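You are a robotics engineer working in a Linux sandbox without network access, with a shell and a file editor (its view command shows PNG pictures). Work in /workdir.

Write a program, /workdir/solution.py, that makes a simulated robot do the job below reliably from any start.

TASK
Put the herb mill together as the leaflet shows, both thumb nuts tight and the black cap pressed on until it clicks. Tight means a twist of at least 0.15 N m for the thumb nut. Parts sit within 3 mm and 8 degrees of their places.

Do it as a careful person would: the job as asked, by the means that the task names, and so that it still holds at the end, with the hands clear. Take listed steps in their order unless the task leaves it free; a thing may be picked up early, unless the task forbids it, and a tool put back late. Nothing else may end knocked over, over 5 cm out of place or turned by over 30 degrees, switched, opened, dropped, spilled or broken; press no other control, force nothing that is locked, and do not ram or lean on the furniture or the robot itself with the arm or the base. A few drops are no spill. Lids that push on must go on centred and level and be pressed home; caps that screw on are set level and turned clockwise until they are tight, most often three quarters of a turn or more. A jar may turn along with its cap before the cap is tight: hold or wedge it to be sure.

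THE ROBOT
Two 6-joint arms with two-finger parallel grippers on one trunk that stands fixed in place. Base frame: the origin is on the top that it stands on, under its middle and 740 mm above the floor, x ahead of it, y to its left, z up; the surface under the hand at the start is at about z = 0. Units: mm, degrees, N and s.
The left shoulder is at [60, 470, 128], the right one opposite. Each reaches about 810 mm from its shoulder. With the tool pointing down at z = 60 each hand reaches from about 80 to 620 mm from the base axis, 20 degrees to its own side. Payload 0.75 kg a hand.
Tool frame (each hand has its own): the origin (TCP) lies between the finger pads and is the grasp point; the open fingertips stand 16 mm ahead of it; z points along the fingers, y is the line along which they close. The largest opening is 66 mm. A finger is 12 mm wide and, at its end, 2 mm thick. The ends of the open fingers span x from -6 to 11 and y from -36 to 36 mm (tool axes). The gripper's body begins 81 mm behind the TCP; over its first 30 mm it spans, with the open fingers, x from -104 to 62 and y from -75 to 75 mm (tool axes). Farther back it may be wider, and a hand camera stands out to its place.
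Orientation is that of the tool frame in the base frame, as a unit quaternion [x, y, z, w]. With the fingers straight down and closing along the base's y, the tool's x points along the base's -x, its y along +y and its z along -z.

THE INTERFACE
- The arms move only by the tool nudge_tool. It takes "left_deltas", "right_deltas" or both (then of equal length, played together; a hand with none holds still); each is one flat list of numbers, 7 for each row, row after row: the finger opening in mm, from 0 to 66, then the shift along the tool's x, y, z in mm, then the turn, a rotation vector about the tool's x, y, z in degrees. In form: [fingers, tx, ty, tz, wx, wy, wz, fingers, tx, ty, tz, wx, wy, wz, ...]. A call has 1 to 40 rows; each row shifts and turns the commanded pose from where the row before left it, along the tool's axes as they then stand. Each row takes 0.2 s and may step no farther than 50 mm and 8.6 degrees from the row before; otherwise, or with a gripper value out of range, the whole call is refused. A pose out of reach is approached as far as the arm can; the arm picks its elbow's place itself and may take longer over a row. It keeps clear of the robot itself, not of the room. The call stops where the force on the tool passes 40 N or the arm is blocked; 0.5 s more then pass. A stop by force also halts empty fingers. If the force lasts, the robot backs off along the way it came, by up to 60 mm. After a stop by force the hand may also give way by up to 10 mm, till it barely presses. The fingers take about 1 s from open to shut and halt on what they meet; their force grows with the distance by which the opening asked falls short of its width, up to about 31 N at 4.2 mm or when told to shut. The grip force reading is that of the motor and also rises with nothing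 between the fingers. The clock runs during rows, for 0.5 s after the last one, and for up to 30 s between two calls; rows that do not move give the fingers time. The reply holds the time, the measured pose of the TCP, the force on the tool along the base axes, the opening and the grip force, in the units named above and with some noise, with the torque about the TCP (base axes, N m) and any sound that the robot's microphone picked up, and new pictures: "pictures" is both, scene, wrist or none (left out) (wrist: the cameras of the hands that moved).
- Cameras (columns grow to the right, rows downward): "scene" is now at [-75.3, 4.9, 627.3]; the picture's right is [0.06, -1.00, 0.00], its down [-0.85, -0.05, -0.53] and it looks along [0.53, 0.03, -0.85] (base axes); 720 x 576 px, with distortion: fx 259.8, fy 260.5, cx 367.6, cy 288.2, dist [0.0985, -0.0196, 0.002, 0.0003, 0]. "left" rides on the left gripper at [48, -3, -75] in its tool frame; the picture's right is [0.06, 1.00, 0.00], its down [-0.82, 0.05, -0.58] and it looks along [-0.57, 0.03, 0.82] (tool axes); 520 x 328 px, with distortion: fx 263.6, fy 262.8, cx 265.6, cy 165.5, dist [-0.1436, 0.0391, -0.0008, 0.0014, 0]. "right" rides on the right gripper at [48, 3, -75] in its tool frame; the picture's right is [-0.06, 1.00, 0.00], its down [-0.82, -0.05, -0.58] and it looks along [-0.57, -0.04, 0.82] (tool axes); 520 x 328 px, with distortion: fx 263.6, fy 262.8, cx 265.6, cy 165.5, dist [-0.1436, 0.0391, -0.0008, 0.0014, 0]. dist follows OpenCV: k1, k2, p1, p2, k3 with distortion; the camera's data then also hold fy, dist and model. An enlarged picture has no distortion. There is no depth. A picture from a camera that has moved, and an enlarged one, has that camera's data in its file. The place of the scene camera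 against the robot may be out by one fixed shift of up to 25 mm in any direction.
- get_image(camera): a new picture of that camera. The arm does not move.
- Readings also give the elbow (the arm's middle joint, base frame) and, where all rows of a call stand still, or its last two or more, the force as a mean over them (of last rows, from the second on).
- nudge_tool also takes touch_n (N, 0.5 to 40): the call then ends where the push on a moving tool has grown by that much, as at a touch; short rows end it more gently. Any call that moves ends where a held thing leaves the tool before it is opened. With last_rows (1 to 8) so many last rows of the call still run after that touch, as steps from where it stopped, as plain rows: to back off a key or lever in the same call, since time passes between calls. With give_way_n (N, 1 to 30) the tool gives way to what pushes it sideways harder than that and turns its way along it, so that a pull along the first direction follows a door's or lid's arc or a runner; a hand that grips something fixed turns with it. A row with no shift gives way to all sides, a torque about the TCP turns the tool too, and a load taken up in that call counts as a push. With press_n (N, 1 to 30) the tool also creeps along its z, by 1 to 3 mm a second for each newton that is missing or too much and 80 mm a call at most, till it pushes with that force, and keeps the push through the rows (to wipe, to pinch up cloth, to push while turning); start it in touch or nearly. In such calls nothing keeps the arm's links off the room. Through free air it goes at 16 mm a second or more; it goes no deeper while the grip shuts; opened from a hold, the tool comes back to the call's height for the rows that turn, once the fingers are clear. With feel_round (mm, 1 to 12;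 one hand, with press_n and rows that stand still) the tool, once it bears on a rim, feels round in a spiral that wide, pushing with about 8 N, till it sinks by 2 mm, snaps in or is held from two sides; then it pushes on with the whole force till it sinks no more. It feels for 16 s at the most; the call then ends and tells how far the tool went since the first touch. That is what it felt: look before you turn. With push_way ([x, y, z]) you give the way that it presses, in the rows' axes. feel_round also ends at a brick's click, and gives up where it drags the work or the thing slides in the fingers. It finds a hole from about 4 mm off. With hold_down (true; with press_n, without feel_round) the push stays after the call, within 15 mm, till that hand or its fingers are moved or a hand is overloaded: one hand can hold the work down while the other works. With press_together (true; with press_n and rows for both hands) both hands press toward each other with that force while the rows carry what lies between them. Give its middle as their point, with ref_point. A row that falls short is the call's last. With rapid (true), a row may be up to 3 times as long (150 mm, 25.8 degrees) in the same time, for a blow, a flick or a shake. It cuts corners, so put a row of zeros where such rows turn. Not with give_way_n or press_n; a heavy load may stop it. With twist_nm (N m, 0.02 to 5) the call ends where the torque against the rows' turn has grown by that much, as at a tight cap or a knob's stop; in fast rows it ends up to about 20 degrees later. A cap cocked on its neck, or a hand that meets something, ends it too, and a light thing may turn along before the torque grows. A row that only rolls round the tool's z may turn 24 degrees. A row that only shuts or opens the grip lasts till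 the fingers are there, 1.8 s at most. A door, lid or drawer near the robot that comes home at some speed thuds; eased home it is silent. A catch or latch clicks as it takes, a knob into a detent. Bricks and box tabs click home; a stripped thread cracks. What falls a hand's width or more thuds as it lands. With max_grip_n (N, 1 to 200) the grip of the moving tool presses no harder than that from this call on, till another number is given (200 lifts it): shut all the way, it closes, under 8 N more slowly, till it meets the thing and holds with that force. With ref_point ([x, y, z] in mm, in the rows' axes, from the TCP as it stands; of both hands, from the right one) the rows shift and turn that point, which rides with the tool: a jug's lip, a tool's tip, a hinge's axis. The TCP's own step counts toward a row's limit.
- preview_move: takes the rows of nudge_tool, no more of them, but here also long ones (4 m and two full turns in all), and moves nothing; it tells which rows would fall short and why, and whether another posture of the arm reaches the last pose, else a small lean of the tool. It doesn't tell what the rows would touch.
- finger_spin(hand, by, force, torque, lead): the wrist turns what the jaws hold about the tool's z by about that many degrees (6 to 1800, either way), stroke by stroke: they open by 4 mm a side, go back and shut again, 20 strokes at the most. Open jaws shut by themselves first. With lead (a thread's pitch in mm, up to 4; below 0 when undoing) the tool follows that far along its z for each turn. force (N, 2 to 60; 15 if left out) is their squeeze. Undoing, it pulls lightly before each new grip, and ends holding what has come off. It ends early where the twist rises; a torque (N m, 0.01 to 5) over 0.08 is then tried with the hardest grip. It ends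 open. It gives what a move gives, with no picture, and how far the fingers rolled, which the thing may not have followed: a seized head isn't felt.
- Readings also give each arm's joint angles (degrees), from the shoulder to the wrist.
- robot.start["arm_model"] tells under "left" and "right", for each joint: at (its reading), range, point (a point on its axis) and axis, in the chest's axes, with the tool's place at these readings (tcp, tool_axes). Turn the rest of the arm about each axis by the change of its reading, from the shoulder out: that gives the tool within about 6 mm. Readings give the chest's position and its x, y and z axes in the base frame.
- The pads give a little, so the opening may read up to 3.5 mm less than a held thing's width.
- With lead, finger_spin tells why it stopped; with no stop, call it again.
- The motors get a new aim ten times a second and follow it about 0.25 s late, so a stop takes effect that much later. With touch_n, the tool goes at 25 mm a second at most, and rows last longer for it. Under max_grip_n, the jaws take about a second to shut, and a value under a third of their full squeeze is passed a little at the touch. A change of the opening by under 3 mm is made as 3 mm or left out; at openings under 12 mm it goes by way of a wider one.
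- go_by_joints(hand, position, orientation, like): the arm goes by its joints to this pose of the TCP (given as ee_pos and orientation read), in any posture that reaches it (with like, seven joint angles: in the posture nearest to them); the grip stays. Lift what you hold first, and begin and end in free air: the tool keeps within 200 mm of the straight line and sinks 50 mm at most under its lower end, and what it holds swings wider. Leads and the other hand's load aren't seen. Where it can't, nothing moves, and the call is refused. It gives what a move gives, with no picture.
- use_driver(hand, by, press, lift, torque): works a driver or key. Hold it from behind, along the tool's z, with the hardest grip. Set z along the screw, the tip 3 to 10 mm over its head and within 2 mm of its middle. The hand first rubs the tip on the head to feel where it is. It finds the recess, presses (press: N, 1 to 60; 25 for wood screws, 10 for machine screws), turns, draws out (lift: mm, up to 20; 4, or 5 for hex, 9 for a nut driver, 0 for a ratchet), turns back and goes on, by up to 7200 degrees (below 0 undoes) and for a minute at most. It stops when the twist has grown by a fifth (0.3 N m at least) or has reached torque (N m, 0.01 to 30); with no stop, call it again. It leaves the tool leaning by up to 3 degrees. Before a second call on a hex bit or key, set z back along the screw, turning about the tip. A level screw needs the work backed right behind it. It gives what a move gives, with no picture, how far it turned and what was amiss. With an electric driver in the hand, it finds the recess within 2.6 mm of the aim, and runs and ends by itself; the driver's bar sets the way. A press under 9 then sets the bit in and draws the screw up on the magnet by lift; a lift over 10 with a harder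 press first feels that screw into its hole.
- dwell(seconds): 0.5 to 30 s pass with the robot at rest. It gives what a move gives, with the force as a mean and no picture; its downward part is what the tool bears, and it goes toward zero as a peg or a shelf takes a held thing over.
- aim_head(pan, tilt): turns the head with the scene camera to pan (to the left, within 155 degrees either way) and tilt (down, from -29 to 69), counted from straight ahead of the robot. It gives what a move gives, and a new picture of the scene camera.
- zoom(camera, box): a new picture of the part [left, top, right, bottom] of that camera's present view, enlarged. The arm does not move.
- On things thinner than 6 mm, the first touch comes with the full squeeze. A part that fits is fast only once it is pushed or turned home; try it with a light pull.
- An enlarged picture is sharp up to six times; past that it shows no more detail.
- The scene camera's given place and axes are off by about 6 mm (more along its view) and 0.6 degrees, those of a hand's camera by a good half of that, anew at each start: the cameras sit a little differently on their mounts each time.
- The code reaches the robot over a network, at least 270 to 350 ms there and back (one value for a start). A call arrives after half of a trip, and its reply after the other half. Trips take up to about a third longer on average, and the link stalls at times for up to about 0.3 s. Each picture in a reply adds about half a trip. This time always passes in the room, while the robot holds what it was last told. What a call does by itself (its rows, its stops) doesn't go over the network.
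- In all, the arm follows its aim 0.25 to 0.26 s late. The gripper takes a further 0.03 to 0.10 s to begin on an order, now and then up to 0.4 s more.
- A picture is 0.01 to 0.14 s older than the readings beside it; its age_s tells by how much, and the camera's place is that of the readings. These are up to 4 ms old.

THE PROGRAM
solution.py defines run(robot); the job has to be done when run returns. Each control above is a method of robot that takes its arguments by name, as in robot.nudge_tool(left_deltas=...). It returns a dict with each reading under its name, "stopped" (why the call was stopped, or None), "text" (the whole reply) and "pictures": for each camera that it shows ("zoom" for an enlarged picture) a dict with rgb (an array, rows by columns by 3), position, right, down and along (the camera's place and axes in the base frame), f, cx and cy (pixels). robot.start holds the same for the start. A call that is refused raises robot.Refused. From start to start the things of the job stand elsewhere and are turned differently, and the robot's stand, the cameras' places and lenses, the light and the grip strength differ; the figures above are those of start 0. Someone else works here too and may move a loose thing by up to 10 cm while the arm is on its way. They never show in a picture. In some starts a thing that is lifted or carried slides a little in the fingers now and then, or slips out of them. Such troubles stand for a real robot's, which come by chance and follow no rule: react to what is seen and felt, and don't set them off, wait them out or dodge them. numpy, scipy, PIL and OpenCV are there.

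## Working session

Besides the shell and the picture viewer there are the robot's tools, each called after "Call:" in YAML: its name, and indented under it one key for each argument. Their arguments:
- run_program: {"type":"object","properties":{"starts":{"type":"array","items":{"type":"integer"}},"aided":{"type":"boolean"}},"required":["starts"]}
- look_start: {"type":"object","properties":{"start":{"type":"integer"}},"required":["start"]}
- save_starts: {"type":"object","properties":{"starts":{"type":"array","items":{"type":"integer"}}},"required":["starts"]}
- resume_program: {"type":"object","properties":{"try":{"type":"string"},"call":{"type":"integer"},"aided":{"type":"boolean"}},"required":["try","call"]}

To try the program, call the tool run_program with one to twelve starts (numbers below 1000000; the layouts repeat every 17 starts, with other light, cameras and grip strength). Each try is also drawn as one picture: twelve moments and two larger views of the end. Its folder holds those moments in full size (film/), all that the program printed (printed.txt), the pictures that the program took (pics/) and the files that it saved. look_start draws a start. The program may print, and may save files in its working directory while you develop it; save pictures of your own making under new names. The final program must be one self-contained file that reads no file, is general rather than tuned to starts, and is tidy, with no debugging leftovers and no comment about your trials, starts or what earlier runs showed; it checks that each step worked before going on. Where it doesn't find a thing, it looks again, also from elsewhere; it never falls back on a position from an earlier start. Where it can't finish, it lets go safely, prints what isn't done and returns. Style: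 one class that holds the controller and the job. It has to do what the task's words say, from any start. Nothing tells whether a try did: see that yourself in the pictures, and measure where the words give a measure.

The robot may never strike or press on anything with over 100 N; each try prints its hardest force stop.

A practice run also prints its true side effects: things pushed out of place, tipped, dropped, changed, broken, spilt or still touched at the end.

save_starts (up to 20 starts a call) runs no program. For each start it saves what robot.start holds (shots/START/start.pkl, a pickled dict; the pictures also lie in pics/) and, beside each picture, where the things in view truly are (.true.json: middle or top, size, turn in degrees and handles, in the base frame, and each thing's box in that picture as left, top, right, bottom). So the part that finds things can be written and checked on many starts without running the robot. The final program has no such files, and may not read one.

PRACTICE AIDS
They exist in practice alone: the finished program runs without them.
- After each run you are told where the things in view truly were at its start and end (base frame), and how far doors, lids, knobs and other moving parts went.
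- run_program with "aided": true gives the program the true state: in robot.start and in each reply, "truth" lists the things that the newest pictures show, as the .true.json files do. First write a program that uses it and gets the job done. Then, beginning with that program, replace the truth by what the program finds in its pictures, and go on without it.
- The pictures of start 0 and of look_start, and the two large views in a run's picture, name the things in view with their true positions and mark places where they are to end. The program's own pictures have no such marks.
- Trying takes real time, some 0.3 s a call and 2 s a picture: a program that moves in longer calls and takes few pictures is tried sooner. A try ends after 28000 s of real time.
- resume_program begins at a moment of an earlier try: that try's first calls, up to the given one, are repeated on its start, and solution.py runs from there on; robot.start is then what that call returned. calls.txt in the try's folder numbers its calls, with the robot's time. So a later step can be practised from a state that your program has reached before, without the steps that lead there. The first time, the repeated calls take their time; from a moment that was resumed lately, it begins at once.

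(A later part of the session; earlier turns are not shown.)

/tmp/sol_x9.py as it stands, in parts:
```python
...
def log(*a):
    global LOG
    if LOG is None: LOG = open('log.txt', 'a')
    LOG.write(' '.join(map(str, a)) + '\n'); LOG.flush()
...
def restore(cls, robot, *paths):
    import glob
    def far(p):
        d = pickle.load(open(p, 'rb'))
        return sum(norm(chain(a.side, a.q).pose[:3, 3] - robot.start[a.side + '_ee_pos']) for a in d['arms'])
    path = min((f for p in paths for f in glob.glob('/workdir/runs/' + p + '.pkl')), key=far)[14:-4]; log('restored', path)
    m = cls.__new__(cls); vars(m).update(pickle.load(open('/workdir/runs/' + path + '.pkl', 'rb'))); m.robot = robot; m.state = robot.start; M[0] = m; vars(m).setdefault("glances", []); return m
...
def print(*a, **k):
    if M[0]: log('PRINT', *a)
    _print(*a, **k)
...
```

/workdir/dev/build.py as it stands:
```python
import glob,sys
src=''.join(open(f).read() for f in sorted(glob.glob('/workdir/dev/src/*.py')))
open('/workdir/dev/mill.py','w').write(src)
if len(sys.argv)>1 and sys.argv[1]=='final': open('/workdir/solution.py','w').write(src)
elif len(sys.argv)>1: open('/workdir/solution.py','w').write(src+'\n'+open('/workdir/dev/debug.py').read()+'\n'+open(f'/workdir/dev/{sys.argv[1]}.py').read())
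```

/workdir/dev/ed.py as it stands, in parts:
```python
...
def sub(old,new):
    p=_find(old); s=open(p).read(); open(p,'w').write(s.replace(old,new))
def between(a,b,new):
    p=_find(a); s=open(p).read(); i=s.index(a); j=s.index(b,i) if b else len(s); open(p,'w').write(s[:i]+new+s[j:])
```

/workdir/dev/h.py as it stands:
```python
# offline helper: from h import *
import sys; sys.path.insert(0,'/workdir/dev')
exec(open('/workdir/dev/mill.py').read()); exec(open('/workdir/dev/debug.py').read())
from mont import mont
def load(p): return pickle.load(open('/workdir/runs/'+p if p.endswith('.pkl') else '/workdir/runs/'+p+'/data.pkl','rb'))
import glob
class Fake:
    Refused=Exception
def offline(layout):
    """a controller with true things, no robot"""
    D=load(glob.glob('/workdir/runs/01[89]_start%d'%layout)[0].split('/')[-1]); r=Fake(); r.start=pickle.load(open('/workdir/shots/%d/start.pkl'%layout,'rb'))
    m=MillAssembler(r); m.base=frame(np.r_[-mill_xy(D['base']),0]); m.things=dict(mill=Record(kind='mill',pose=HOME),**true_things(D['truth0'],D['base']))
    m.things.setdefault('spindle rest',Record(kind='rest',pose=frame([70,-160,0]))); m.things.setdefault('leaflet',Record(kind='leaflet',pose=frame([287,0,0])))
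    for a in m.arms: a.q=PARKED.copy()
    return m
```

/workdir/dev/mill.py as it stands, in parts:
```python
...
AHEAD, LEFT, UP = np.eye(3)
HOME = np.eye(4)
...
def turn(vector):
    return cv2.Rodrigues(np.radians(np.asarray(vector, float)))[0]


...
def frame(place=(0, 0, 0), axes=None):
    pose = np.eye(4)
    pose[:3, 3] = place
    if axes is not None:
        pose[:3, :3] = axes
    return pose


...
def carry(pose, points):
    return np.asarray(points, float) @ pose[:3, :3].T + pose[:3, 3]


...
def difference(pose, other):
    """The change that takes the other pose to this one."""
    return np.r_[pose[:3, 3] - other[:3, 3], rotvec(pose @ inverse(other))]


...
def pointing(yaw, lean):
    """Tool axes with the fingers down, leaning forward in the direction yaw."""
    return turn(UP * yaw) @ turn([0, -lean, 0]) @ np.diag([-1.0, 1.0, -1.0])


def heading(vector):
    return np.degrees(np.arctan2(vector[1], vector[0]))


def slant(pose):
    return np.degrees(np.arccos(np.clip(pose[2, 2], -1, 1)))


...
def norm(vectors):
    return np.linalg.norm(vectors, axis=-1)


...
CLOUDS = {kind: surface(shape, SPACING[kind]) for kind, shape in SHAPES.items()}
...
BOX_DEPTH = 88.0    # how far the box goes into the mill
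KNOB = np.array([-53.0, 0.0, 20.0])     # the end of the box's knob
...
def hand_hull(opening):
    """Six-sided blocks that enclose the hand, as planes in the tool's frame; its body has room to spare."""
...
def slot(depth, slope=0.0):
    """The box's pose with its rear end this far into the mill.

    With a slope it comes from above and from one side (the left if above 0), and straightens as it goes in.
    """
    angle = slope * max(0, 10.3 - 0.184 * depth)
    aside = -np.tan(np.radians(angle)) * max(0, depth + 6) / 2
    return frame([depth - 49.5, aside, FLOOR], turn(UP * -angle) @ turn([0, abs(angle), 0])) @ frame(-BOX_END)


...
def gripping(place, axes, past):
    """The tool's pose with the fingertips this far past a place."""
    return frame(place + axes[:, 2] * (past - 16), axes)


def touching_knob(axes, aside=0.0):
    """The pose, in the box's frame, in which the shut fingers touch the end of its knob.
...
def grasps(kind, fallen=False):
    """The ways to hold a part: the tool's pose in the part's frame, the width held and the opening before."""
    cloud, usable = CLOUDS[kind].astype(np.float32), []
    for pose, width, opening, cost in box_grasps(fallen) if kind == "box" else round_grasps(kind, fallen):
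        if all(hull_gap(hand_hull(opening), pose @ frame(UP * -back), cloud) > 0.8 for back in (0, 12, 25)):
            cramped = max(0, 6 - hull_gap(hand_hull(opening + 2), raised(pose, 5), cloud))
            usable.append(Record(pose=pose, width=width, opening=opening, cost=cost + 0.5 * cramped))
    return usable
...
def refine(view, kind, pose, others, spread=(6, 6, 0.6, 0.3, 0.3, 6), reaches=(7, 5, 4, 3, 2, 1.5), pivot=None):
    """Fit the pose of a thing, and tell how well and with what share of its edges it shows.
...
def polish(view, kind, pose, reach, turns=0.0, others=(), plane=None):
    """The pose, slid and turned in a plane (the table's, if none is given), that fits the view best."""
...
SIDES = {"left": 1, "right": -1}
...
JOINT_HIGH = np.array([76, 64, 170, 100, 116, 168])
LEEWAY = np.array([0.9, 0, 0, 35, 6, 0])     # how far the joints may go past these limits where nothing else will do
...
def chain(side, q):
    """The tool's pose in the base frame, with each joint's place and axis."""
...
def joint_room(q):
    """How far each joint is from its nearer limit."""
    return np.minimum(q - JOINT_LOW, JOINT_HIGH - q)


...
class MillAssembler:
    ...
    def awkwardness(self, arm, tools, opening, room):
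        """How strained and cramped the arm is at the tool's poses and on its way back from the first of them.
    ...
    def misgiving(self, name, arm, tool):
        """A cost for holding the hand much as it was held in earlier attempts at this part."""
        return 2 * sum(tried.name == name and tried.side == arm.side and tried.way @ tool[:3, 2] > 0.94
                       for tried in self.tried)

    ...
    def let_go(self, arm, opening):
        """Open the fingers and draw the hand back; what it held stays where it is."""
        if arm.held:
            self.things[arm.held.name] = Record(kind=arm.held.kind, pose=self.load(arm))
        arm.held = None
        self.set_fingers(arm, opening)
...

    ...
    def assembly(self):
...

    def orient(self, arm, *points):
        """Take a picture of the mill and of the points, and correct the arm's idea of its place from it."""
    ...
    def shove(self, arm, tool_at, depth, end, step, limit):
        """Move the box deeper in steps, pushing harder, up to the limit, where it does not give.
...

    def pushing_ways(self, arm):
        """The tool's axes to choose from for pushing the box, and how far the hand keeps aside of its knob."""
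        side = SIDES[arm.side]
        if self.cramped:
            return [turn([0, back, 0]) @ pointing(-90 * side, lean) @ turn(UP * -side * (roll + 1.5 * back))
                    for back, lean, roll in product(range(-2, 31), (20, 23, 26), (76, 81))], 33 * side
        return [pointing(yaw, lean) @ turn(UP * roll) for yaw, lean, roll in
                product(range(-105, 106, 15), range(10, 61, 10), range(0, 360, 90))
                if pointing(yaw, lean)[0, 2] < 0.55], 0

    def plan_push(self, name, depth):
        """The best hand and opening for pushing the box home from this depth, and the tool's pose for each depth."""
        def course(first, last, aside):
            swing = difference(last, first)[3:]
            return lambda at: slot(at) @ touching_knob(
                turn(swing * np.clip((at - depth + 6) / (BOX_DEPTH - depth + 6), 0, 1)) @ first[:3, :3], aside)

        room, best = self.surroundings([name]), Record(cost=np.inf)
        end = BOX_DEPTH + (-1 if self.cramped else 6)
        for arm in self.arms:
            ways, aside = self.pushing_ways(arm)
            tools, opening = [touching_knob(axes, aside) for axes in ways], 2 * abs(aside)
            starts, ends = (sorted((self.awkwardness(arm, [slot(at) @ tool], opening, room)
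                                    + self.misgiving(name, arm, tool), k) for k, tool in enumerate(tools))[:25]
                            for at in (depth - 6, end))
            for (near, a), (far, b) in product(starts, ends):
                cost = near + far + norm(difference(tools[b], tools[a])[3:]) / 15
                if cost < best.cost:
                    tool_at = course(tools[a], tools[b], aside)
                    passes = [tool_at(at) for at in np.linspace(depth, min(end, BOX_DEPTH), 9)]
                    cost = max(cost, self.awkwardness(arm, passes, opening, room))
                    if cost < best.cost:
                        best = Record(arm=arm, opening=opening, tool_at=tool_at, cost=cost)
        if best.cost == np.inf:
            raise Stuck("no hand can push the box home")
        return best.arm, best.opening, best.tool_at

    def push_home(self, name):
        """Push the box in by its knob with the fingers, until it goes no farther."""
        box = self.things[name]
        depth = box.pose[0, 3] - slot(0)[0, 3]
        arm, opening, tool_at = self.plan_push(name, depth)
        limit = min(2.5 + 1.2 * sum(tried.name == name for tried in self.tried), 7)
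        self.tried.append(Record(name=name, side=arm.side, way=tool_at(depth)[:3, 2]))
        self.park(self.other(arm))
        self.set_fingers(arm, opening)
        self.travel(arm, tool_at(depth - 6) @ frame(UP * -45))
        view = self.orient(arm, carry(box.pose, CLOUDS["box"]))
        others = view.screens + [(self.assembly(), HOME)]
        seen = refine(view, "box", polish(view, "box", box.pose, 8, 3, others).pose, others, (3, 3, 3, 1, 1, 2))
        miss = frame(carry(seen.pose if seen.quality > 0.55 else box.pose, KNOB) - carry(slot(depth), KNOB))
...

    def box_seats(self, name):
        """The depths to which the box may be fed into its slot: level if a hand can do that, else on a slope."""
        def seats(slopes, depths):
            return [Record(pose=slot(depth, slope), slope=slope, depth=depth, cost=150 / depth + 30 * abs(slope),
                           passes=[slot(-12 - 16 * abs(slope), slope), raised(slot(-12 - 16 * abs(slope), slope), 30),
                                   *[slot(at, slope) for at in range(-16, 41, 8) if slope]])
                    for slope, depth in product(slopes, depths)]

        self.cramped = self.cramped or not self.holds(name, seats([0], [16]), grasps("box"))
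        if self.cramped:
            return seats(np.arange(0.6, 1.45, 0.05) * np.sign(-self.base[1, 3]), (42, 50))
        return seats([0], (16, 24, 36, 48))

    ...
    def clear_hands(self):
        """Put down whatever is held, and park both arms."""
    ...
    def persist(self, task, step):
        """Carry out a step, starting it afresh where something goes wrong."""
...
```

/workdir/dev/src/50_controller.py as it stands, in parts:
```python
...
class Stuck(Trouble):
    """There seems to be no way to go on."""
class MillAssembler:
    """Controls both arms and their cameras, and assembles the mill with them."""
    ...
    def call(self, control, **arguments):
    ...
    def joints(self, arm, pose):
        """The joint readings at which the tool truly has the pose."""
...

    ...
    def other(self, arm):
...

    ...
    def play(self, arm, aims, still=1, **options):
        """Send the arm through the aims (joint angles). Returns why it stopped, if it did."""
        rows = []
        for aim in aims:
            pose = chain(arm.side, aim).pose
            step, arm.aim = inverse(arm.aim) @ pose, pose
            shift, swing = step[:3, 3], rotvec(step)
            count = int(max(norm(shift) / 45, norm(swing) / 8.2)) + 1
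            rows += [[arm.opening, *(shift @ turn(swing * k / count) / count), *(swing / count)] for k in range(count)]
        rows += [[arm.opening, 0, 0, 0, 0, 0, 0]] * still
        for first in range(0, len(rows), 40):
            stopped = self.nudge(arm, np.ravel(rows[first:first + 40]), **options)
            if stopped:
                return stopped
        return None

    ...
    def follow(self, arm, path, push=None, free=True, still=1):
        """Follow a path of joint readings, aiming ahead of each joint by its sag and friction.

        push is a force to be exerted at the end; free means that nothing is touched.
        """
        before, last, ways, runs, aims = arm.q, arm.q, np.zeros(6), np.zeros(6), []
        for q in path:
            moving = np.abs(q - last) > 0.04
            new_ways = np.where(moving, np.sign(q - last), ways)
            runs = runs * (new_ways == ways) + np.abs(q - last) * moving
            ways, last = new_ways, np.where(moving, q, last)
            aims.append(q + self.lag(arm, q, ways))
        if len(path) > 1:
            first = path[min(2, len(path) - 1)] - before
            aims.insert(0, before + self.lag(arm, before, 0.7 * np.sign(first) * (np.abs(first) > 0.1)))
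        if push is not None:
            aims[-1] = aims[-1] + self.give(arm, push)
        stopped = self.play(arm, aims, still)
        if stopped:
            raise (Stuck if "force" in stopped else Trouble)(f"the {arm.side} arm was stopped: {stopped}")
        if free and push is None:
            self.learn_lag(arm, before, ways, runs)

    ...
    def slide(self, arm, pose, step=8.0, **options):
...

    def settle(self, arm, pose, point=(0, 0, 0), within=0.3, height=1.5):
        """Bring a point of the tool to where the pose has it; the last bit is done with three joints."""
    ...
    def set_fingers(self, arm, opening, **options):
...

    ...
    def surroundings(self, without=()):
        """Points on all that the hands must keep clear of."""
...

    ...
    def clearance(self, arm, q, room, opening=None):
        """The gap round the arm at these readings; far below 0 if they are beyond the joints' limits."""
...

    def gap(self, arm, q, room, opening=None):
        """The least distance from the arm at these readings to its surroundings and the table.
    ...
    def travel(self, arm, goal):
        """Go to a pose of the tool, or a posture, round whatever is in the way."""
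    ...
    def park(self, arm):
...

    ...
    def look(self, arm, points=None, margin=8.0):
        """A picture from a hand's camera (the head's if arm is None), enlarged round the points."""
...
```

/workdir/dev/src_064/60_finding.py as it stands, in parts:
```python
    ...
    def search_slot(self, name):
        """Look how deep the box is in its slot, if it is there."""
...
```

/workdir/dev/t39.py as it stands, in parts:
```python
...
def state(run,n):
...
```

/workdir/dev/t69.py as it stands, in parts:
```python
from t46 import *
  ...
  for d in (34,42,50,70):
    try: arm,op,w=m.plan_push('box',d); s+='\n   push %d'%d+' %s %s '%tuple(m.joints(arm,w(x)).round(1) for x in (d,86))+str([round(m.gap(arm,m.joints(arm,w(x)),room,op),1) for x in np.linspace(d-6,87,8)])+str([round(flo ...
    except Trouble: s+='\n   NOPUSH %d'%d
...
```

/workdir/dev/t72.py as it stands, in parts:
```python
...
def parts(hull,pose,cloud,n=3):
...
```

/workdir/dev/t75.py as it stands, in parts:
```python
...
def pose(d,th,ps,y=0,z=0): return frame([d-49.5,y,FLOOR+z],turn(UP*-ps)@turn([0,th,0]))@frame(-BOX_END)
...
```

```bash
cd /workdir/dev; cat > e.py <<'E'
from ed import *
sub("    angle = slope * max(0, 10.3 - 0.184 * depth)\n","    angle = slope * np.interp(depth, (-30, 0, 56), (18, 10.3, 0))\n")
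sub("cost=150 / depth + 30 * abs(slope)","cost=150 / depth + 20 * abs(slope)")
between('''    def pushing_ways(''','''    def box_seats(''','''    def plan_push(self, name, depth):
        """The best hand for pushing the box home from this depth, and the tool's pose for each depth."""
        def course(first, last):
            swing = difference(last, first)[3:]
            return lambda at: slot(at) @ touching_knob(
                turn(swing * np.clip((at - depth) / max(BOX_DEPTH - depth, 10), 0, 1)) @ first[:3, :3])

        room, best = self.surroundings([name]), Record(cost=np.inf)
        tools = [touching_knob(pointing(yaw, lean) @ turn(UP * roll)) for yaw, lean, roll in
                 product(range(-105, 106, 15), range(10, 61, 10), range(0, 360, 90)) if pointing(yaw, lean)[0, 2] < 0.55]
        for arm in self.arms:
            starts, ends = (sorted([(self.awkwardness(arm, [slot(at) @ tool], 0, room) + self.misgiving(name, arm, tool), k)
                                    for k, tool in enumerate(tools)])[:25] for at in (depth - 6, BOX_DEPTH + 6))
            for (near, a), (far, b) in product(starts, ends):
                cost = near + far + norm(difference(tools[b], tools[a])[3:]) / 15
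                if cost < best.cost:
                    tool_at = course(tools[a], tools[b])
                    if self.awkwardness(arm, list(map(tool_at, np.linspace(depth, BOX_DEPTH, 9))), 0, room) < np.inf:
                        best = Record(arm=arm, tool_at=tool_at, cost=cost)
        if best.cost == np.inf:
            raise Stuck("no hand can push the box home")
        return best.arm, best.tool_at

    def plan_cramped_push(self, name, depth):
        """The same for an open hand that comes from the side, leaning over the mill no more than its shoulder needs."""
        def tool(at, back):
            axes = turn([0, back, 0]) @ pointing(-90 * side, 22 + 0.22 * back) @ turn(UP * -side * (81 + 2 * back))
            return slot(at) @ touching_knob(axes, 33 * side)

        def tool_at(at):
            spare = [joint_room(self.joints(arm, tool(at, back)))[0] for back in backs]
            return tool(at, np.interp(-LEEWAY[0] / 3, spare, backs))

        arm, backs, room = self.arms[int(self.base[1, 3] > 0)], range(-2, 35, 4), self.surroundings([name])
        side = SIDES[arm.side]
        if any(self.clearance(arm, self.joints(arm, tool_at(at)), room, 66) < -1
               for at in np.linspace(depth - 6, BOX_DEPTH - 1, 9)):
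            raise Stuck("no hand can push the box home")
        return arm, tool_at

    def push_home(self, name):
        """Push the box in by its knob with the fingers, until it goes no farther."""
        box = self.things[name]
        depth = box.pose[0, 3] - slot(0)[0, 3]
        arm, tool_at = (self.plan_cramped_push if self.cramped else self.plan_push)(name, depth)
        limit = min(2.5 + 2 * self.cramped + 1.2 * sum(tried.name == name for tried in self.tried), 7)
        self.tried.append(Record(name=name, side=arm.side, way=tool_at(depth)[:3, 2]))
        self.park(self.other(arm))
        self.set_fingers(arm, 66 * self.cramped)
        self.travel(arm, tool_at(depth - 6) @ frame(UP * -45))
        view = self.orient(arm, carry(box.pose, CLOUDS["box"]))
        others = view.screens + [(self.assembly(), HOME)]
        seen = refine(view, "box", polish(view, "box", box.pose, 8, 3, others).pose, others, (3, 3, 3, 1, 1, 2))
        miss = carry(seen.pose if seen.quality > 0.55 else box.pose, KNOB) - carry(slot(depth), KNOB)
        depth, miss = depth + miss[0], frame(miss * [0, 1, 1])
        self.slide(arm, miss @ tool_at(depth - 6), 4)
        self.settle(arm, miss @ tool_at(depth - 6), UP * 16, 1.5)
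        depth = self.shove(arm, lambda at: miss @ tool_at(at), depth - 6, BOX_DEPTH + 8, 7, limit)
        box.pose = slot(min(depth, BOX_DEPTH))
        self.slide(arm, miss @ tool_at(depth - 14), 4, free=False)
        self.let_go(arm, max(arm.opening, 8))
        self.set_fingers(arm, 66)
        self.park(arm)
        self.search_slot(name)

''')
sub('''        stopped = self.play(arm, aims, still)
        if stopped:
            raise (Stuck''','''        for aim in aims:
            aim[0] = min(aim[0], JOINT_HIGH[0] + LEEWAY[0])     # the robot lets its shoulders turn no farther inward
        stopped = self.play(arm, aims, still)
        if stopped:
            raise (Stuck''')
E
python3 e.py; python3 build.py x9 >/dev/null; export OMP_NUM_THREADS=1; sed -i "s/try: arm,op,w=m.plan_push('box',d)/try: op=66; arm,w=m.plan_cramped_push('box',d)/" t69.py; python3 t69.py 1.2 > a.txt & python3 t69.py 1.6 > b.txt; wait; cat a.txt b.txt | sed 's/np.float64//g'; grep -n "checkpoint" ../runs/064_start127/log.txt | tail -12; grep -n "checkpoint" ../runs/064_start93/log.txt | tail -12; cat src/60_finding.py | sed -n '/def search_slot/,/^    def [a-z]*(/p' | head -40
```

```text
off 1.2:
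 [y0 lean 42 s0.95 d42 c47] -24:g10 q73.9 -16:g9 q74.6 -8:g9 q75.3 0:g7 q76.1 8:g6 q76.3 16:g5 q76.4 24:g4 q76.6 32:g4 q76.7 40:g3 q76.8[ 77.  -1. 139.  82.  11.  82.]
   push 34 [ 76.6   4.  135.2  64.7  35.   81.6] [ 76.3   2.2 132.   12.4  23.2  55.6] [4.1, 8.7, 6.5, 4.5, 3.8, (3.6), (2.8), 0.9][76.5, 76.2, 76.2, 76.2, 76.2, 76.3, 76.3, 75.9][('f1', 0.9, [-54.0, 9.0, 67.0], [-20.0, -38.0, -22.0]), ('f2', 3.2, [-54.0, 9.0, 61.0], [-20.0, -36.0, -16.0])]
   push 42 [ 76.2   2.9 134.8  54.1  30.9  71.4] [ 76.3   2.2 132.   12.4  23.2  55.6] [8.3, 6.4, 5.9, 3.1, 3.7, (3.2), (2.9), 0.9][76.3, 76.3, 76.3, 76.3, 76.3, 76.3, 76.3, 75.9][('f1', 0.9, [-54.0, 9.0, 67.0], [-20.0, -38.0, -22.0]), ('f2', 3.2, [-54.0, 9.0, 61.0], [-20.0, -36.0, -16.0])]
   push 50 [ 76.3   2.5 134.5  46.7  28.3  66.2] [ 76.3   2.2 132.   12.4  23.2  55.6] [5.8, 6.1, 3.5, 3.5, (4.0), (2.9), (3.0), 0.9][76.3, 76.3, 76.1, 76.4, 76.2, 76.4, 76.4, 75.9][('f1', 0.9, [-54.0, 9.0, 67.0], [-20.0, -38.0, -22.0]), ('f2', 3.2, [-54.0, 9.0, 61.0], [-20.0, -36.0, -16.0])]
   push 70 [ 76.3   2.  133.4  29.5  24.6  59. ] [ 76.3   2.2 132.   12.4  23.2  55.6] [2.8, 4.3, (3.5), (3.0), (2.8), (3.0), 1.8, 0.9][76.4, 76.3, 76.2, 76.3, 76.4, 76.3, 76.2, 75.9][('f1', 0.9, [-54.0, 9.0, 67.0], [-20.0, -38.0, -22.0]), ('f2', 3.2, [-54.0, 9.0, 61.0], [-20.0, -36.0, -16.0])] 17s
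off 1.6:
 [y0 lean 42 s1.10 d42 c49] -24:g5 q71.5 -16:g6 q72.3 -8:g6 q73.4 0:g5 q74.5 8:g5 q74.9 16:g4 q75.4 24:g3 q75.8 32:g3 q76.2 40:g3 q76.6[ 77.  -1. 139.  81.  12.  83.]
   push 34 [ 76.4   4.2 135.1  65.5  36.   82.8] [ 76.3   2.2 132.1  14.9  23.4  55.3] [4.1, 6.6, 4.9, 4.2, 1.3, 3.0, (2.8), 0.1][76.9, 76.3, 76.3, 76.2, 76.4, 76.2, 76.3, 76.3][('f1', 0.1, [-54.0, 9.0, 67.0], [-19.0, -39.0, -22.0]), ('f2', 2.5, [-54.0, 9.0, 61.0], [-19.0, -37.0, -16.0])]
   push 42 [ 76.4   3.1 134.9  56.4  31.9  73.3] [ 76.3   2.2 132.1  14.9  23.4  55.3] [6.1, 4.3, 5.5, 2.5, 2.1, (3.5), (2.8), 0.1][76.6, 76.4, 76.3, 76.1, 76.3, 76.3, 76.3, 76.3][('f1', 0.1, [-54.0, 9.0, 67.0], [-19.0, -39.0, -22.0]), ('f2', 2.5, [-54.0, 9.0, 61.0], [-19.0, -37.0, -16.0])]
   push 50 [ 76.2   2.6 134.5  48.4  29.1  67. ] [ 76.3   2.2 132.1  14.9  23.4  55.3] [4.6, 5.8, 2.6, 2.2, 3.0, (3.1), 2.6, 0.1][76.2, 76.2, 76.2, 76.4, 76.4, 76.3, 76.3, 76.3][('f1', 0.1, [-54.0, 9.0, 67.0], [-19.0, -39.0, -22.0]), ('f2', 2.5, [-54.0, 9.0, 61.0], [-19.0, -37.0, -16.0])]
   push 70 [ 76.3   2.1 133.5  31.7  25.1  59.1] [ 76.3   2.2 132.1  14.9  23.4  55.3] [2.2, 2.6, 3.2, (3.3), (2.9), 2.7, 1.8, 0.1][76.3, 76.4, 76.3, 76.3, 76.4, 76.3, 76.2, 76.3][('f1', 0.1, [-54.0, 9.0, 67.0], [-19.0, -39.0, -22.0]), ('f2', 2.5, [-54.0, 9.0, 61.0], [-19.0, -37.0, -16.0])] 17s
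122:=== checkpoint trouble195 call 195 clock 407.5 cpu 44
151:=== checkpoint stock208 call 208 clock 433.4 cpu 54
311:=== checkpoint first_nut call 368 clock 793.9 cpu 62
453:=== checkpoint second_nut call 522 clock 1220.0 cpu 85
471:=== checkpoint lid call 544 clock 1262.2 cpu 87
489:=== checkpoint collar call 568 clock 1307.3 cpu 90
520:=== checkpoint crank call 610 clock 1387.0 cpu 94
538:=== checkpoint cap call 638 clock 1440.1 cpu 97
599:=== checkpoint trouble726 call 726 clock 1592.1 cpu 107
606:=== checkpoint stock744 call 744 clock 1623.7 cpu 110
683:=== checkpoint trouble846 call 846 clock 1774.1 cpu 116
690:=== checkpoint stock864 call 864 clock 1808.0 cpu 121
71:=== checkpoint ring call 124 clock 260.8 cpu 40
100:=== checkpoint hopper call 160 clock 348.6 cpu 44
263:=== checkpoint first_nut call 314 clock 724.5 cpu 56
379:=== checkpoint second_nut call 440 clock 1093.9 cpu 67
397:=== checkpoint lid call 463 clock 1139.3 cpu 69
417:=== checkpoint collar call 494 clock 1199.6 cpu 72
447:=== checkpoint crank call 532 clock 1272.0 cpu 75
465:=== checkpoint cap call 559 clock 1325.3 cpu 78
556:=== checkpoint trouble676 call 676 clock 1528.8 cpu 91
563:=== checkpoint stock694 call 694 clock 1562.6 cpu 95
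648:=== checkpoint trouble806 call 806 clock 1738.9 cpu 103
655:=== checkpoint stock824 call 824 clock 1771.7 cpu 106
    def search_slot(self, name):
        """Look how deep the box is in its slot, if it is there."""
        view, others = self.orient(None, carry(slot(-10), CLOUDS["box"])), [(self.assembly(), HOME)]
        rough, shifts = [], grid(3, 1)
        for depth, yaw in product(range(-8, 89, 6), (-4, 0, 4)):
            pose = slot(depth) @ upright([0, 0, 0], yaw)
            scores = sweep(view, view.pose, SHAPES["box"], pose, shifts, 2, others, 150)
            rough.append((scores.max(), frame(shifts[scores.argmax()]) @ pose))
        found = max((refine(view, "box", pose, others, (2, 1.5, 1, 1, 2, 2)) for _, pose in
                     sorted(rough, key=lambda trial: -trial[0])[:6]), key=lambda trial: trial.quality)
        self.things.pop(name, None)
        if found.quality > 0.68:
            self.things[name] = found

    def search_by_hand(self, point, reach, fallen, slack):
        """Look for all that is missing round a point, at its level, with a hand's camera. Returns whether it could."""
        def blind(q):
            eye = (self.tool(arm, q) @ arm.mount)[:3, 3]
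            spots = point + grid(reach, reach / 4) + UP * 8
            unseen = hidden(self.assembly(), eye, spots) | hidden(SHAPES["leaflet"], *(
                carry(inverse(self.things["leaflet"].pose), p) for p in (eye, spots)))
            steep = unit(eye - point)[2] > 0.92     # from straight above, a part looks much the same either way up
            stale = sum(norm(point - place) < 25 and unit(eye - point) @ way > 0.87 for place, way in self.glances)
            return unseen.mean() + 0.03 * strain(q, 0) + 0.1 * steep + 0.25 * stale

        for arm in self.arms[::1 if point[1] >= 0 else -1]:
            postures = [q for q in self.vantages(arm, point, 150 + 1.5 * max(reach, 60), (-30, -15, 0, 15, 30), 25)
                        if self.tool(arm, q)[2, 3] > point[2] + 125]
            if postures:
                self.park(self.other(arm))
                self.set_fingers(arm, 66)
                self.travel(arm, min(postures, key=blind))
                view = self.look(arm, point + grid(reach, reach), 15)
                self.glances.append((point, unit(view.pose[:3, 3] - point)))
                self.search(mosaic([view], 190), view, point[:2] - reach, point[:2] + reach, fallen, point[2], slack)
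                return True
        return False

    def examine(self, name):
```

```bash
cd /workdir/dev; cat > x16.py <<'E'
def run(robot):
    m=restore(Debug,robot,'064_start93/st/cap','064_start127/st/cap'); m.n=0
    global ATTEMPTS
    ATTEMPTS=3
    try: m.persist('fit box',partial(m.fit_part,'box')); print('FITTED'); m.persist("point the crank", m.point_crank)
    except Trouble as t: print(t)
    except Exception: log(traceback.format_exc()); print('EXC')
    m.clear_hands(); m.look(None)
E
python3 build.py x16; ls ../runs | tail -1; sed -n 557,561p ../runs/064_start93/calls.txt
```

```text
064_start99
557 1322.2 s nudge_tool
558 1325.3 s nudge_tool
559 1325.7 s zoom
560 1336.3 s nudge_tool
561 1341.5 s nudge_tool
```

Call:
resume_program:
  try: "064_start93"
  call: 559

```text
start 93: the program ran to its end; ended at 1456 s after 25 calls; force stops 0; side effects: none; picture: runs/065_start93/film.png
truly, at the start (base frame, mm): mill box middle [151.0, -98.0, 19.0], turned 86.0 degrees; burr spindle middle [98.0, -176.0, 58.0], turned -109.0 degrees; burr ring middle [339.0, -245.0, 10.0], turned 162.0 degrees; mill hopper middle [270.0, 404.0, 24.0], turned 25.0 degrees; hopper lid middle [90.0, 247.0, 8.0], turned 2.0 degrees; setting collar middle [55.0, 129.0, 5.0], turned -100.0 degrees; crank handle middle [257.0, -186.0, 17.0], turned 56.0 degrees; thumb nut middle [267.0, -281.0, 7.0], turned -22.0 degrees; thumb nut middle [2.0, -137.0, 7.0], turned 74.0 degrees; spindle cap middle [257.0, -385.0, 8.0], turned -115.0 degrees; leaflet middle [428.0, 77.0, 133.0], turned -93.0 degrees; spindle rest middle [270.0, -80.0, 11.0], turned -90.0 degrees
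truly, at the end (base frame, mm): mill box middle [151.0, -98.0, 19.0], turned 86.0 degrees; burr ring middle [200.0, 80.0, 78.0], turned 156.0 degrees; mill hopper middle [200.0, 81.0, 100.0], turned 90.0 degrees; hopper lid middle [200.0, 81.0, 132.0], turned 61.0 degrees; setting collar middle [200.0, 81.0, 144.0], turned -85.0 degrees; crank handle middle [199.0, 50.0, 165.0], turned -91.0 degrees; thumb nut middle [200.0, 140.0, 89.0], turned -162.0 degrees; thumb nut middle [200.0, 20.0, 89.0], turned 89.0 degrees; spindle cap middle [200.0, 81.0, 169.0], turned 171.0 degrees
Attempt 1 to fit box failed: no hand can bring the box to its place.
Attempt 2 to fit box failed: no hand can bring the box to its place.
Attempt 3 to fit box failed: no hand can bring the box to its place.
it was not possible to fit box
```

```bash
cd /workdir/dev; cat ../runs/065_start93/log.txt | cut -c1-200 | head -30; cat > t78.py <<'E'
from h import *
from t72 import parts
m=MillAssembler.__new__(MillAssembler); vars(m).update(load('064_start93/st/cap.pkl')); a=m.arms[0]; print(a.errors, a.local[:3,3], m.base[:3,3], heading(m.base[:3,0]))
m.cramped=True; room=m.surroundings(['box'])
for G in grasps('box'):
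  if G.width<10 and G.pose[1,2]<0 and G.pose[2,0]>0 and 30<180-slant(G.pose)<50:
   for s in (.9,1,1.1,1.2,1.3):
    o=''
    for d in (-30,-16,0,16,32,42):
        q=m.joints(a,slot(d,s)@G.pose); o+=' %d:g%.1f q%.1f'%(d,m.gap(a,q,room,20),q[0])
    print(carry(G.pose,UP*12)[1].round(),round(180-slant(G.pose)),s,o,q.round(),parts(hand_hull(20),m.tool(a,q),room.cloud,1))
E
python3 t78.py
```

```text
restored 064_start93/st/cap
PRINT Attempt 1 to fit box failed: no hand can bring the box to its place.
=== checkpoint trouble0 call 0 clock 1325.7 cpu 6
 #2 orient q 0.79 [ 1.03 -2.47  0.27  0.21  0.1   0.04]
 #2 search_slot box q 0.41/0.27 [-13.9  -0.6   6.9] t0.4 y0.3 
 #2 search_slot box q 0.41/0.23 [-12.4  -3.3   7. ] t0.6 y-3.8 
 #2 search_slot box q 0.42/0.25 [-12.8   3.5   7. ] t0.1 y3.6 
 #2 search_slot box q 0.36/0.35 [-22.9  -3.1   7. ] t0.9 y-3.3 
 #2 search_slot box q 0.41/0.43 [-34.9  -0.5   7. ] t0.8 y3.5 
 #2 search_slot box q 0.43/0.36 [-22.   -2.    7.1] t0.1 y0.3 
 #8 FOUND box by head q 0.90/1.00 [ -49.3 -177.8    0. ] t0.0 y176.1 
 #11 FOUND box by hand q 0.94/1.00 [ -50.3 -177.8    0. ] t0.5 y176.0 
STOCK {'spindle rest': '[  69.  -159.7    0. ] t0.1 y89.9', 'box': '[ -50.3 -177.8    0. ] t0.5 y176.0'} missing []
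=== checkpoint stock11 call 11 clock 1373.2 cpu 40
PRINT Attempt 2 to fit box failed: no hand can bring the box to its place.
=== checkpoint trouble11 call 11 clock 1373.2 cpu 43
 #13 orient q 0.79 [ 0.99 -2.47  0.25  0.21  0.1   0.03]
 #13 search_slot box q 0.37/0.22 [-11.5  -0.2   7.1] t0.4 y0.3 
 #13 search_slot box q 0.40/0.23 [-12.  -3.   7.] t0.7 y-3.4 
 #13 search_slot box q 0.43/0.24 [-12.7   3.4   7. ] t0.7 y4.1 
 #13 search_slot box q 0.42/0.35 [-22.1  -2.1   7.1] t0.2 y0.5 
 #13 search_slot box q 0.38/0.48 [-41.9  -1.5   7. ] t0.3 y2.8 
 #13 search_slot box q 0.35/0.43 [-34.6  -3.6   6.9] t0.6 y3.2 
 #19 FOUND box by head q 0.90/1.00 [ -49.3 -177.8    0. ] t0.0 y176.1 
 #22 FOUND box by hand q 0.92/1.00 [ -50.3 -178.8    0. ] t0.6 y176.1 
STOCK {'spindle rest': '[  69.  -159.7    0. ] t0.2 y89.9', 'box': '[ -50.3 -178.8    0. ] t0.6 y176.1'} missing []
=== checkpoint stock22 call 22 clock 1431.2 cpu 82
PRINT Attempt 3 to fit box failed: no hand can bring the box to its place.
PRINT it was not possible to fit box
[ 7.23  1.42 -1.38 -1.45 -0.19  0.16  4.    2.28  0.28  1.77  1.09 -6.56  0.08 -0.34  0.04] [0. 0. 0.] [-199.21  -76.87    0.  ] -0.061418305100997925
-14.0 49 0.9  -30:g9.8 q77.3 -16:g10.5 q78.2 0:g8.0 q79.4 16:g4.5 q79.4 32:g1.5 q79.3 42:g-2.8 q79.2 [ 79.   3. 141. 127.  14.  40.] [('rail', -2.8, [-11.0, 64.0, 96.0], [-11.0, -74.0, -83.0])]
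-14.0 49 1  -30:g9.5 q75.2 -16:g7.9 q76.4 0:g5.9 q78.1 16:g3.7 q78.4 32:g0.7 q78.7 42:g-3.5 q78.9 [ 79.   3. 140. 125.  15.  41.] [('rail', -3.5, [-11.0, 64.0, 96.0], [-11.0, -73.0, -83.0])]
-14.0 49 1.1  -30:g6.1 q73.2 -16:g5.5 q74.7 0:g4.6 q76.8 16:g2.8 q77.5 32:g-0.2 q78.2 42:g-3.7 q78.6 [ 79.   3. 140. 123.  15.  43.] [('rail', -3.7, [-11.0, 64.0, 96.0], [-11.0, -73.0, -83.0])]
-14.0 49 1.2  -30:g2.2 q71.4 -16:g3.0 q73.0 0:g3.6 q75.5 16:g1.9 q76.5 32:g-1.2 q77.6 42:g-4.3 q78.2 [ 78.   3. 140. 121.  15.  44.] [('rail', -4.3, [-10.0, 65.0, 96.0], [-12.0, -73.0, -84.0])]
-14.0 49 1.3  -30:g-1.3 q69.7 -16:g0.6 q71.5 0:g2.4 q74.2 16:g1.3 q75.6 32:g-2.4 q77.0 42:g-5.0 q77.9 [ 78.   3. 140. 120.  16.  46.] [('rail', -5.0, [-10.0, 65.0, 96.0], [-12.0, -72.0, -84.0])]
-14.0 42 0.9  -30:g11.6 q78.3 -16:g7.3 q79.1 0:g3.3 q80.3 16:g-0.7 q80.2 32:g-3.0 q80.1 42:g-3.7 q80.0 [ 80.   2. 136.  80.   9.  87.] [('rail', -3.7, [-14.0, 34.0, 126.0], [20.0, -71.0, -83.0])]
-14.0 42 1  -30:g7.0 q76.3 -16:g4.2 q77.4 0:g1.6 q79.0 16:g-1.0 q79.3 32:g-3.4 q79.6 42:g-4.0 q79.7 [ 80.   2. 136.  79.   9.  88.] [('rail', -4.0, [-11.0, 35.0, 126.0], [19.0, -73.0, -84.0])]
-14.0 42 1.1  -30:g2.6 q74.5 -16:g1.2 q75.8 0:g-0.4 q77.8 16:g-2.6 q78.4 32:g-3.4 q79.0 42:g-4.7 q79.4 [ 79.   2. 136.  78.  10.  88.] [('rail', -4.7, [-11.0, 35.0, 126.0], [19.0, -72.0, -84.0])]
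-14.0 42 1.2  -30:g-1.8 q72.8 -16:g-1.9 q74.3 0:g-1.8 q76.5 16:g-2.7 q77.5 32:g-4.0 q78.5 42:g-4.7 q79.1 [ 79.   2. 136.  78.  10.  89.] [('rail', -4.7, [-11.0, 35.0, 126.0], [19.0, -72.0, -84.0])]
-14.0 42 1.3  -30:g-6.3 q71.2 -16:g-4.8 q72.8 0:g-2.8 q75.4 16:g-4.2 q76.6 32:g-4.5 q78.0 42:g-4.7 q78.8 [ 79.   2. 136.  77.  11.  89.] [('rail', -4.7, [-11.0, 35.0, 126.0], [18.0, -71.0, -84.0])]
0.0 42 0.9  -30:g13.0 q76.8 -16:g10.6 q77.8 0:g8.4 q79.1 16:g5.5 q79.2 32:g4.0 q79.3 42:g2.2 q79.3 [ 79.  -0. 139.  83.   9.  84.] [('f1', 2.2, [-54.0, 68.0, 67.0], [-34.0, -32.0, -50.0])]
0.0 42 1  -30:g9.0 q74.6 -16:g8.0 q76.0 0:g6.7 q77.8 16:g4.1 q78.2 32:g3.8 q78.7 42:g2.4 q79.0 [ 79.  -0. 139.  82.  10.  84.] [('f1', 2.4, [-54.0, 68.0, 67.0], [-34.0, -32.0, -50.0])]
0.0 42 1.1  -30:g5.2 q72.7 -16:g5.6 q74.2 0:g4.7 q76.4 16:g3.8 q77.3 32:g3.0 q78.1 42:g2.0 q78.6 [ 79.  -0. 139.  81.  10.  85.] [('f1', 2.0, [-54.0, 63.0, 67.0], [-31.0, -31.0, -47.0])]
0.0 42 1.2  -30:g1.0 q70.9 -16:g3.1 q72.6 0:g3.9 q75.1 16:g2.4 q76.3 32:g2.7 q77.5 42:g1.6 q78.3 [ 78.  -0. 139.  80.  11.  85.] [('f1', 1.6, [-54.0, 63.0, 67.0], [-31.0, -31.0, -46.0])]
0.0 42 1.3  -30:g-2.5 q69.2 -16:g0.3 q71.0 0:g2.7 q73.9 16:g2.3 q75.3 32:g2.4 q76.9 42:g1.2 q77.9 [ 78.  -0. 138.  80.  11.  86.] [('f1', 1.2, [-54.0, 63.0, 67.0], [-31.0, -30.0, -46.0])]
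-14.0 35 0.9  -30:g11.6 q79.4 -16:g6.5 q80.2 0:g2.3 q81.2 16:g-1.7 q81.1 32:g-4.1 q81.0 42:g-5.4 q80.9 [ 81.   3. 131.  32.  13. 135.] [('rail', -5.4, [-14.0, 34.0, 126.0], [8.0, -71.0, -84.0])]
-14.0 35 1  -30:g7.0 q77.6 -16:g3.1 q78.6 0:g0.6 q80.0 16:g-2.6 q80.2 32:g-4.2 q80.5 42:g-5.4 q80.6 [ 81.   2. 131.  33.  14. 134.] [('rail', -5.4, [-14.0, 34.0, 126.0], [8.0, -70.0, -84.0])]
-14.0 35 1.1  -30:g2.3 q75.9 -16:g-0.1 q77.1 0:g-1.1 q78.9 16:g-3.1 q79.4 32:g-5.1 q80.0 42:g-5.4 q80.3 [ 80.   2. 131.  35.  14. 132.] [('rail', -5.4, [-14.0, 34.0, 126.0], [8.0, -70.0, -84.0])]
-14.0 35 1.2  -30:g-2.3 q74.3 -16:g-2.7 q75.7 0:g-2.8 q77.8 16:g-4.5 q78.6 32:g-5.1 q79.5 42:g-5.4 q80.0 [ 80.   2. 131.  36.  15. 131.] [('rail', -5.4, [-14.0, 34.0, 126.0], [8.0, -69.0, -84.0])]
-14.0 35 1.3  -30:g-7.1 q72.9 -16:g-5.9 q74.4 0:g-4.4 q76.7 16:g-4.8 q77.8 32:g-5.2 q79.0 42:g-6.1 q79.7 [ 80.   2. 131.  36.  15. 130.] [('rail', -6.1, [-11.0, 35.0, 126.0], [7.0, -71.0, -85.0])]
0.0 35 0.9  -30:g11.6 q78.1 -16:g7.5 q79.0 0:g5.4 q80.2 16:g3.3 q80.2 32:g2.0 q80.2 42:g1.3 q80.2 [ 80.   0. 134.  35.  13. 132.] [('rail', 1.3, [-9.0, 36.0, 126.0], [18.0, -77.0, -78.0])]
0.0 35 1  -30:g7.0 q76.1 -16:g4.7 q77.3 0:g3.6 q78.9 16:g2.2 q79.3 32:g1.0 q79.7 42:g1.2 q79.9 [ 80.   0. 134.  36.  14. 131.] [('rail', 1.2, [-9.0, 36.0, 126.0], [18.0, -76.0, -78.0])]
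0.0 35 1.1  -30:g2.5 q74.3 -16:g2.0 q75.7 0:g2.7 q77.7 16:g1.8 q78.4 32:g1.0 q79.1 42:g0.9 q79.6 [ 80.   0. 134.  37.  14. 130.] [('rail', 0.9, [-6.0, 37.0, 126.0], [17.0, -78.0, -78.0])]
0.0 35 1.2  -30:g-1.8 q72.7 -16:g0.1 q74.2 0:g1.6 q76.5 16:g0.8 q77.5 32:g1.0 q78.6 42:g0.6 q79.3 [ 79.   0. 133.  38.  15. 128.] [('rail', 0.6, [-6.0, 37.0, 126.0], [17.0, -77.0, -78.0])]
0.0 35 1.3  -30:g-5.6 q71.1 -16:g-2.4 q72.7 0:g0.3 q75.3 16:g0.2 q76.7 32:g0.2 q78.1 42:g0.6 q79.0 [ 79.   0. 133.  39.  15. 127.] [('rail', 0.6, [-6.0, 37.0, 126.0], [17.0, -76.0, -78.0])]
```

```bash
cd /workdir/dev; grep -l -i "preview" x*.py; grep -rh -i -m2 "fall short\|out of reach" ../runs/0[3-6]*/log.txt | cut -c1-420 | sort | uniq | head -8; cat > x17.py <<'E'
def run(robot):
    m=restore(Debug,robot,'064_start93/st/cap','064_start127/st/cap'); m.n=0
    a=m.arms[0]; m.clear_hands()
    for base in (np.array([70.,-25,100,40,70,0]),np.array([70.,-30,130,80,20,80])):
        log('gap',m.gap(a,base,m.surroundings()),m.tool(a,base)[:3,3]); 
        try: m.travel(a,base)
        except Trouble as t: log(t); continue
        for q1 in (74,76,77,78,79,80,82):
            q=base.copy(); q[0]=q1; g=m.gap(a,q,m.surroundings())
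            if g<10: log('gap',g); break
            s=m.play(a,[q],3); log(q1,'gap %.0f'%g,a.q.round(1),m.state['left_joint angles'],s)
            if s: break
        q[0]=80; pose=chain('left',q).pose
        if m.gap(a,q,m.surroundings())>10:
            try: r=m.call("go_by_joints", hand='left', position=pose[:3,3].tolist(), orientation=Rotation.from_matrix(pose[:3,:3]).as_quat().tolist(), like=np.insert(q,2,0).tolist()); log('gbj',a.q.round(1),r['stopped']); a.aim=pose
            except robot.Refused as e: log('refused',e)
        m.play(a,[base],2)
E
python3 build.py x17; python3 - <<'E'
from h import *
for r in ('064_start93/st/cap','064_start127/st/cap','064_start110/st/ready','064_start144/st/ready'):
    m=MillAssembler.__new__(MillAssembler); vars(m).update(load(r+'.pkl')); a=m.arms[0]; a.local=HOME
    G=gripping([-31.4,0,34.5],pointing(270,42),4)
    G=[g.pose for g in grasps('box') if g.width<10 and g.pose[1,2]<0 and g.pose[2,0]>0 and 40<180-slant(g.pose)<45][-1]
    print(r,m.base[:2,3],heading(m.base[:3,0]),a.errors[:9],m.joints(a,slot(32,1)@G).round(1))
m=upto=offline(8); a=m.arms[0]; print(m.joints(a,slot(32,1)@G).round(1))
E
```

```text
  #356 nudge_tool right hand out of reach, approached as far as the arm can: row 1 (row 1: the arm can't take that pose from this posture; short by 0.0 mm and 3.0 degrees)
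  #641 nudge_tool left hand out of reach, approached as far as the arm can: row 5 (row 5: the arm would meet the robot's body; short by 1.0 mm and 4.0 degrees)
the left arm was stopped: out of reach
064_start93/st/cap [-199.21  -76.87] -0.061418305100997925 [ 7.23  1.42 -1.38 -1.45 -0.19  0.16  4.    2.28  0.28] [ 78.7  -0.7 138.7  78.4  12.4  87.5]
064_start127/st/cap [-197.13  -75.73] 0.186862934113651 [ 7.79  0.58 -1.48 -1.13 -0.04 -0.1   4.04  2.5   0.39] [ 78.8  -0.8 138.9  78.2  12.1  87.6]
064_start110/st/ready [-210.95  -96.29] 0.07635136477444421 [20.01 20.76 -0.86 -1.28 -0.12  0.09  3.99  2.32  0.47] [ 78.6  -0.7 138.8  78.8  12.4  86.9]
064_start144/st/ready [-198.92  -63.14] 0.5985990240490968 [ 12.06 -13.04  -1.68  -0.85  -0.17   0.08   4.02   2.39   0.31] [ 78.7  -0.8 138.8  78.1  12.4  87.7]
[ 75.2  -1.  139.4  83.   16.   85.5]
```

Call:
resume_program:
  try: "064_start93"
  call: 559

```text
start 93: the program ran to its end; ended at 1347 s after 5 calls; force stops 0; side effects: none; picture: runs/066_start93/film.png
truly, at the start (base frame, mm): mill box middle [151.0, -98.0, 19.0], turned 86.0 degrees; burr spindle middle [98.0, -176.0, 58.0], turned -109.0 degrees; burr ring middle [339.0, -245.0, 10.0], turned 162.0 degrees; mill hopper middle [270.0, 404.0, 24.0], turned 25.0 degrees; hopper lid middle [90.0, 247.0, 8.0], turned 2.0 degrees; setting collar middle [55.0, 129.0, 5.0], turned -100.0 degrees; crank handle middle [257.0, -186.0, 17.0], turned 56.0 degrees; thumb nut middle [267.0, -281.0, 7.0], turned -22.0 degrees; thumb nut middle [2.0, -137.0, 7.0], turned 74.0 degrees; spindle cap middle [257.0, -385.0, 8.0], turned -115.0 degrees; leaflet middle [428.0, 77.0, 133.0], turned -93.0 degrees; spindle rest middle [270.0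, -80.0, 11.0], turned -90.0 degrees
truly, at the end (base frame, mm): mill box middle [151.0, -98.0, 19.0], turned 86.0 degrees; mill hopper middle [200.0, 81.0, 100.0], turned 90.0 degrees; hopper lid middle [200.0, 81.0, 132.0], turned 61.0 degrees; setting collar middle [200.0, 81.0, 144.0], turned -85.0 degrees; crank handle middle [199.0, 50.0, 165.0], turned -91.0 degrees; thumb nut middle [200.0, 140.0, 89.0], turned -162.0 degrees; thumb nut middle [200.0, 20.0, 89.0], turned 89.0 degrees; spindle cap middle [200.0, 81.0, 169.0], turned 171.0 degrees; leaflet middle [428.0, 77.0, 133.0], turned -93.0 degrees; spindle rest middle [270.0, -80.0, 11.0], turned -90.0 degrees
```

```bash
cat /workdir/runs/066_start93/log.txt | cut -c1-600
```

```text
restored 064_start93/st/cap
gap -13.678370332668237 [-141.41   57.52  384.86]
gap -15.393592454737359
gap -37.49429698982124 [-64.18  16.26 324.16]
gap -39.80431488328179
```

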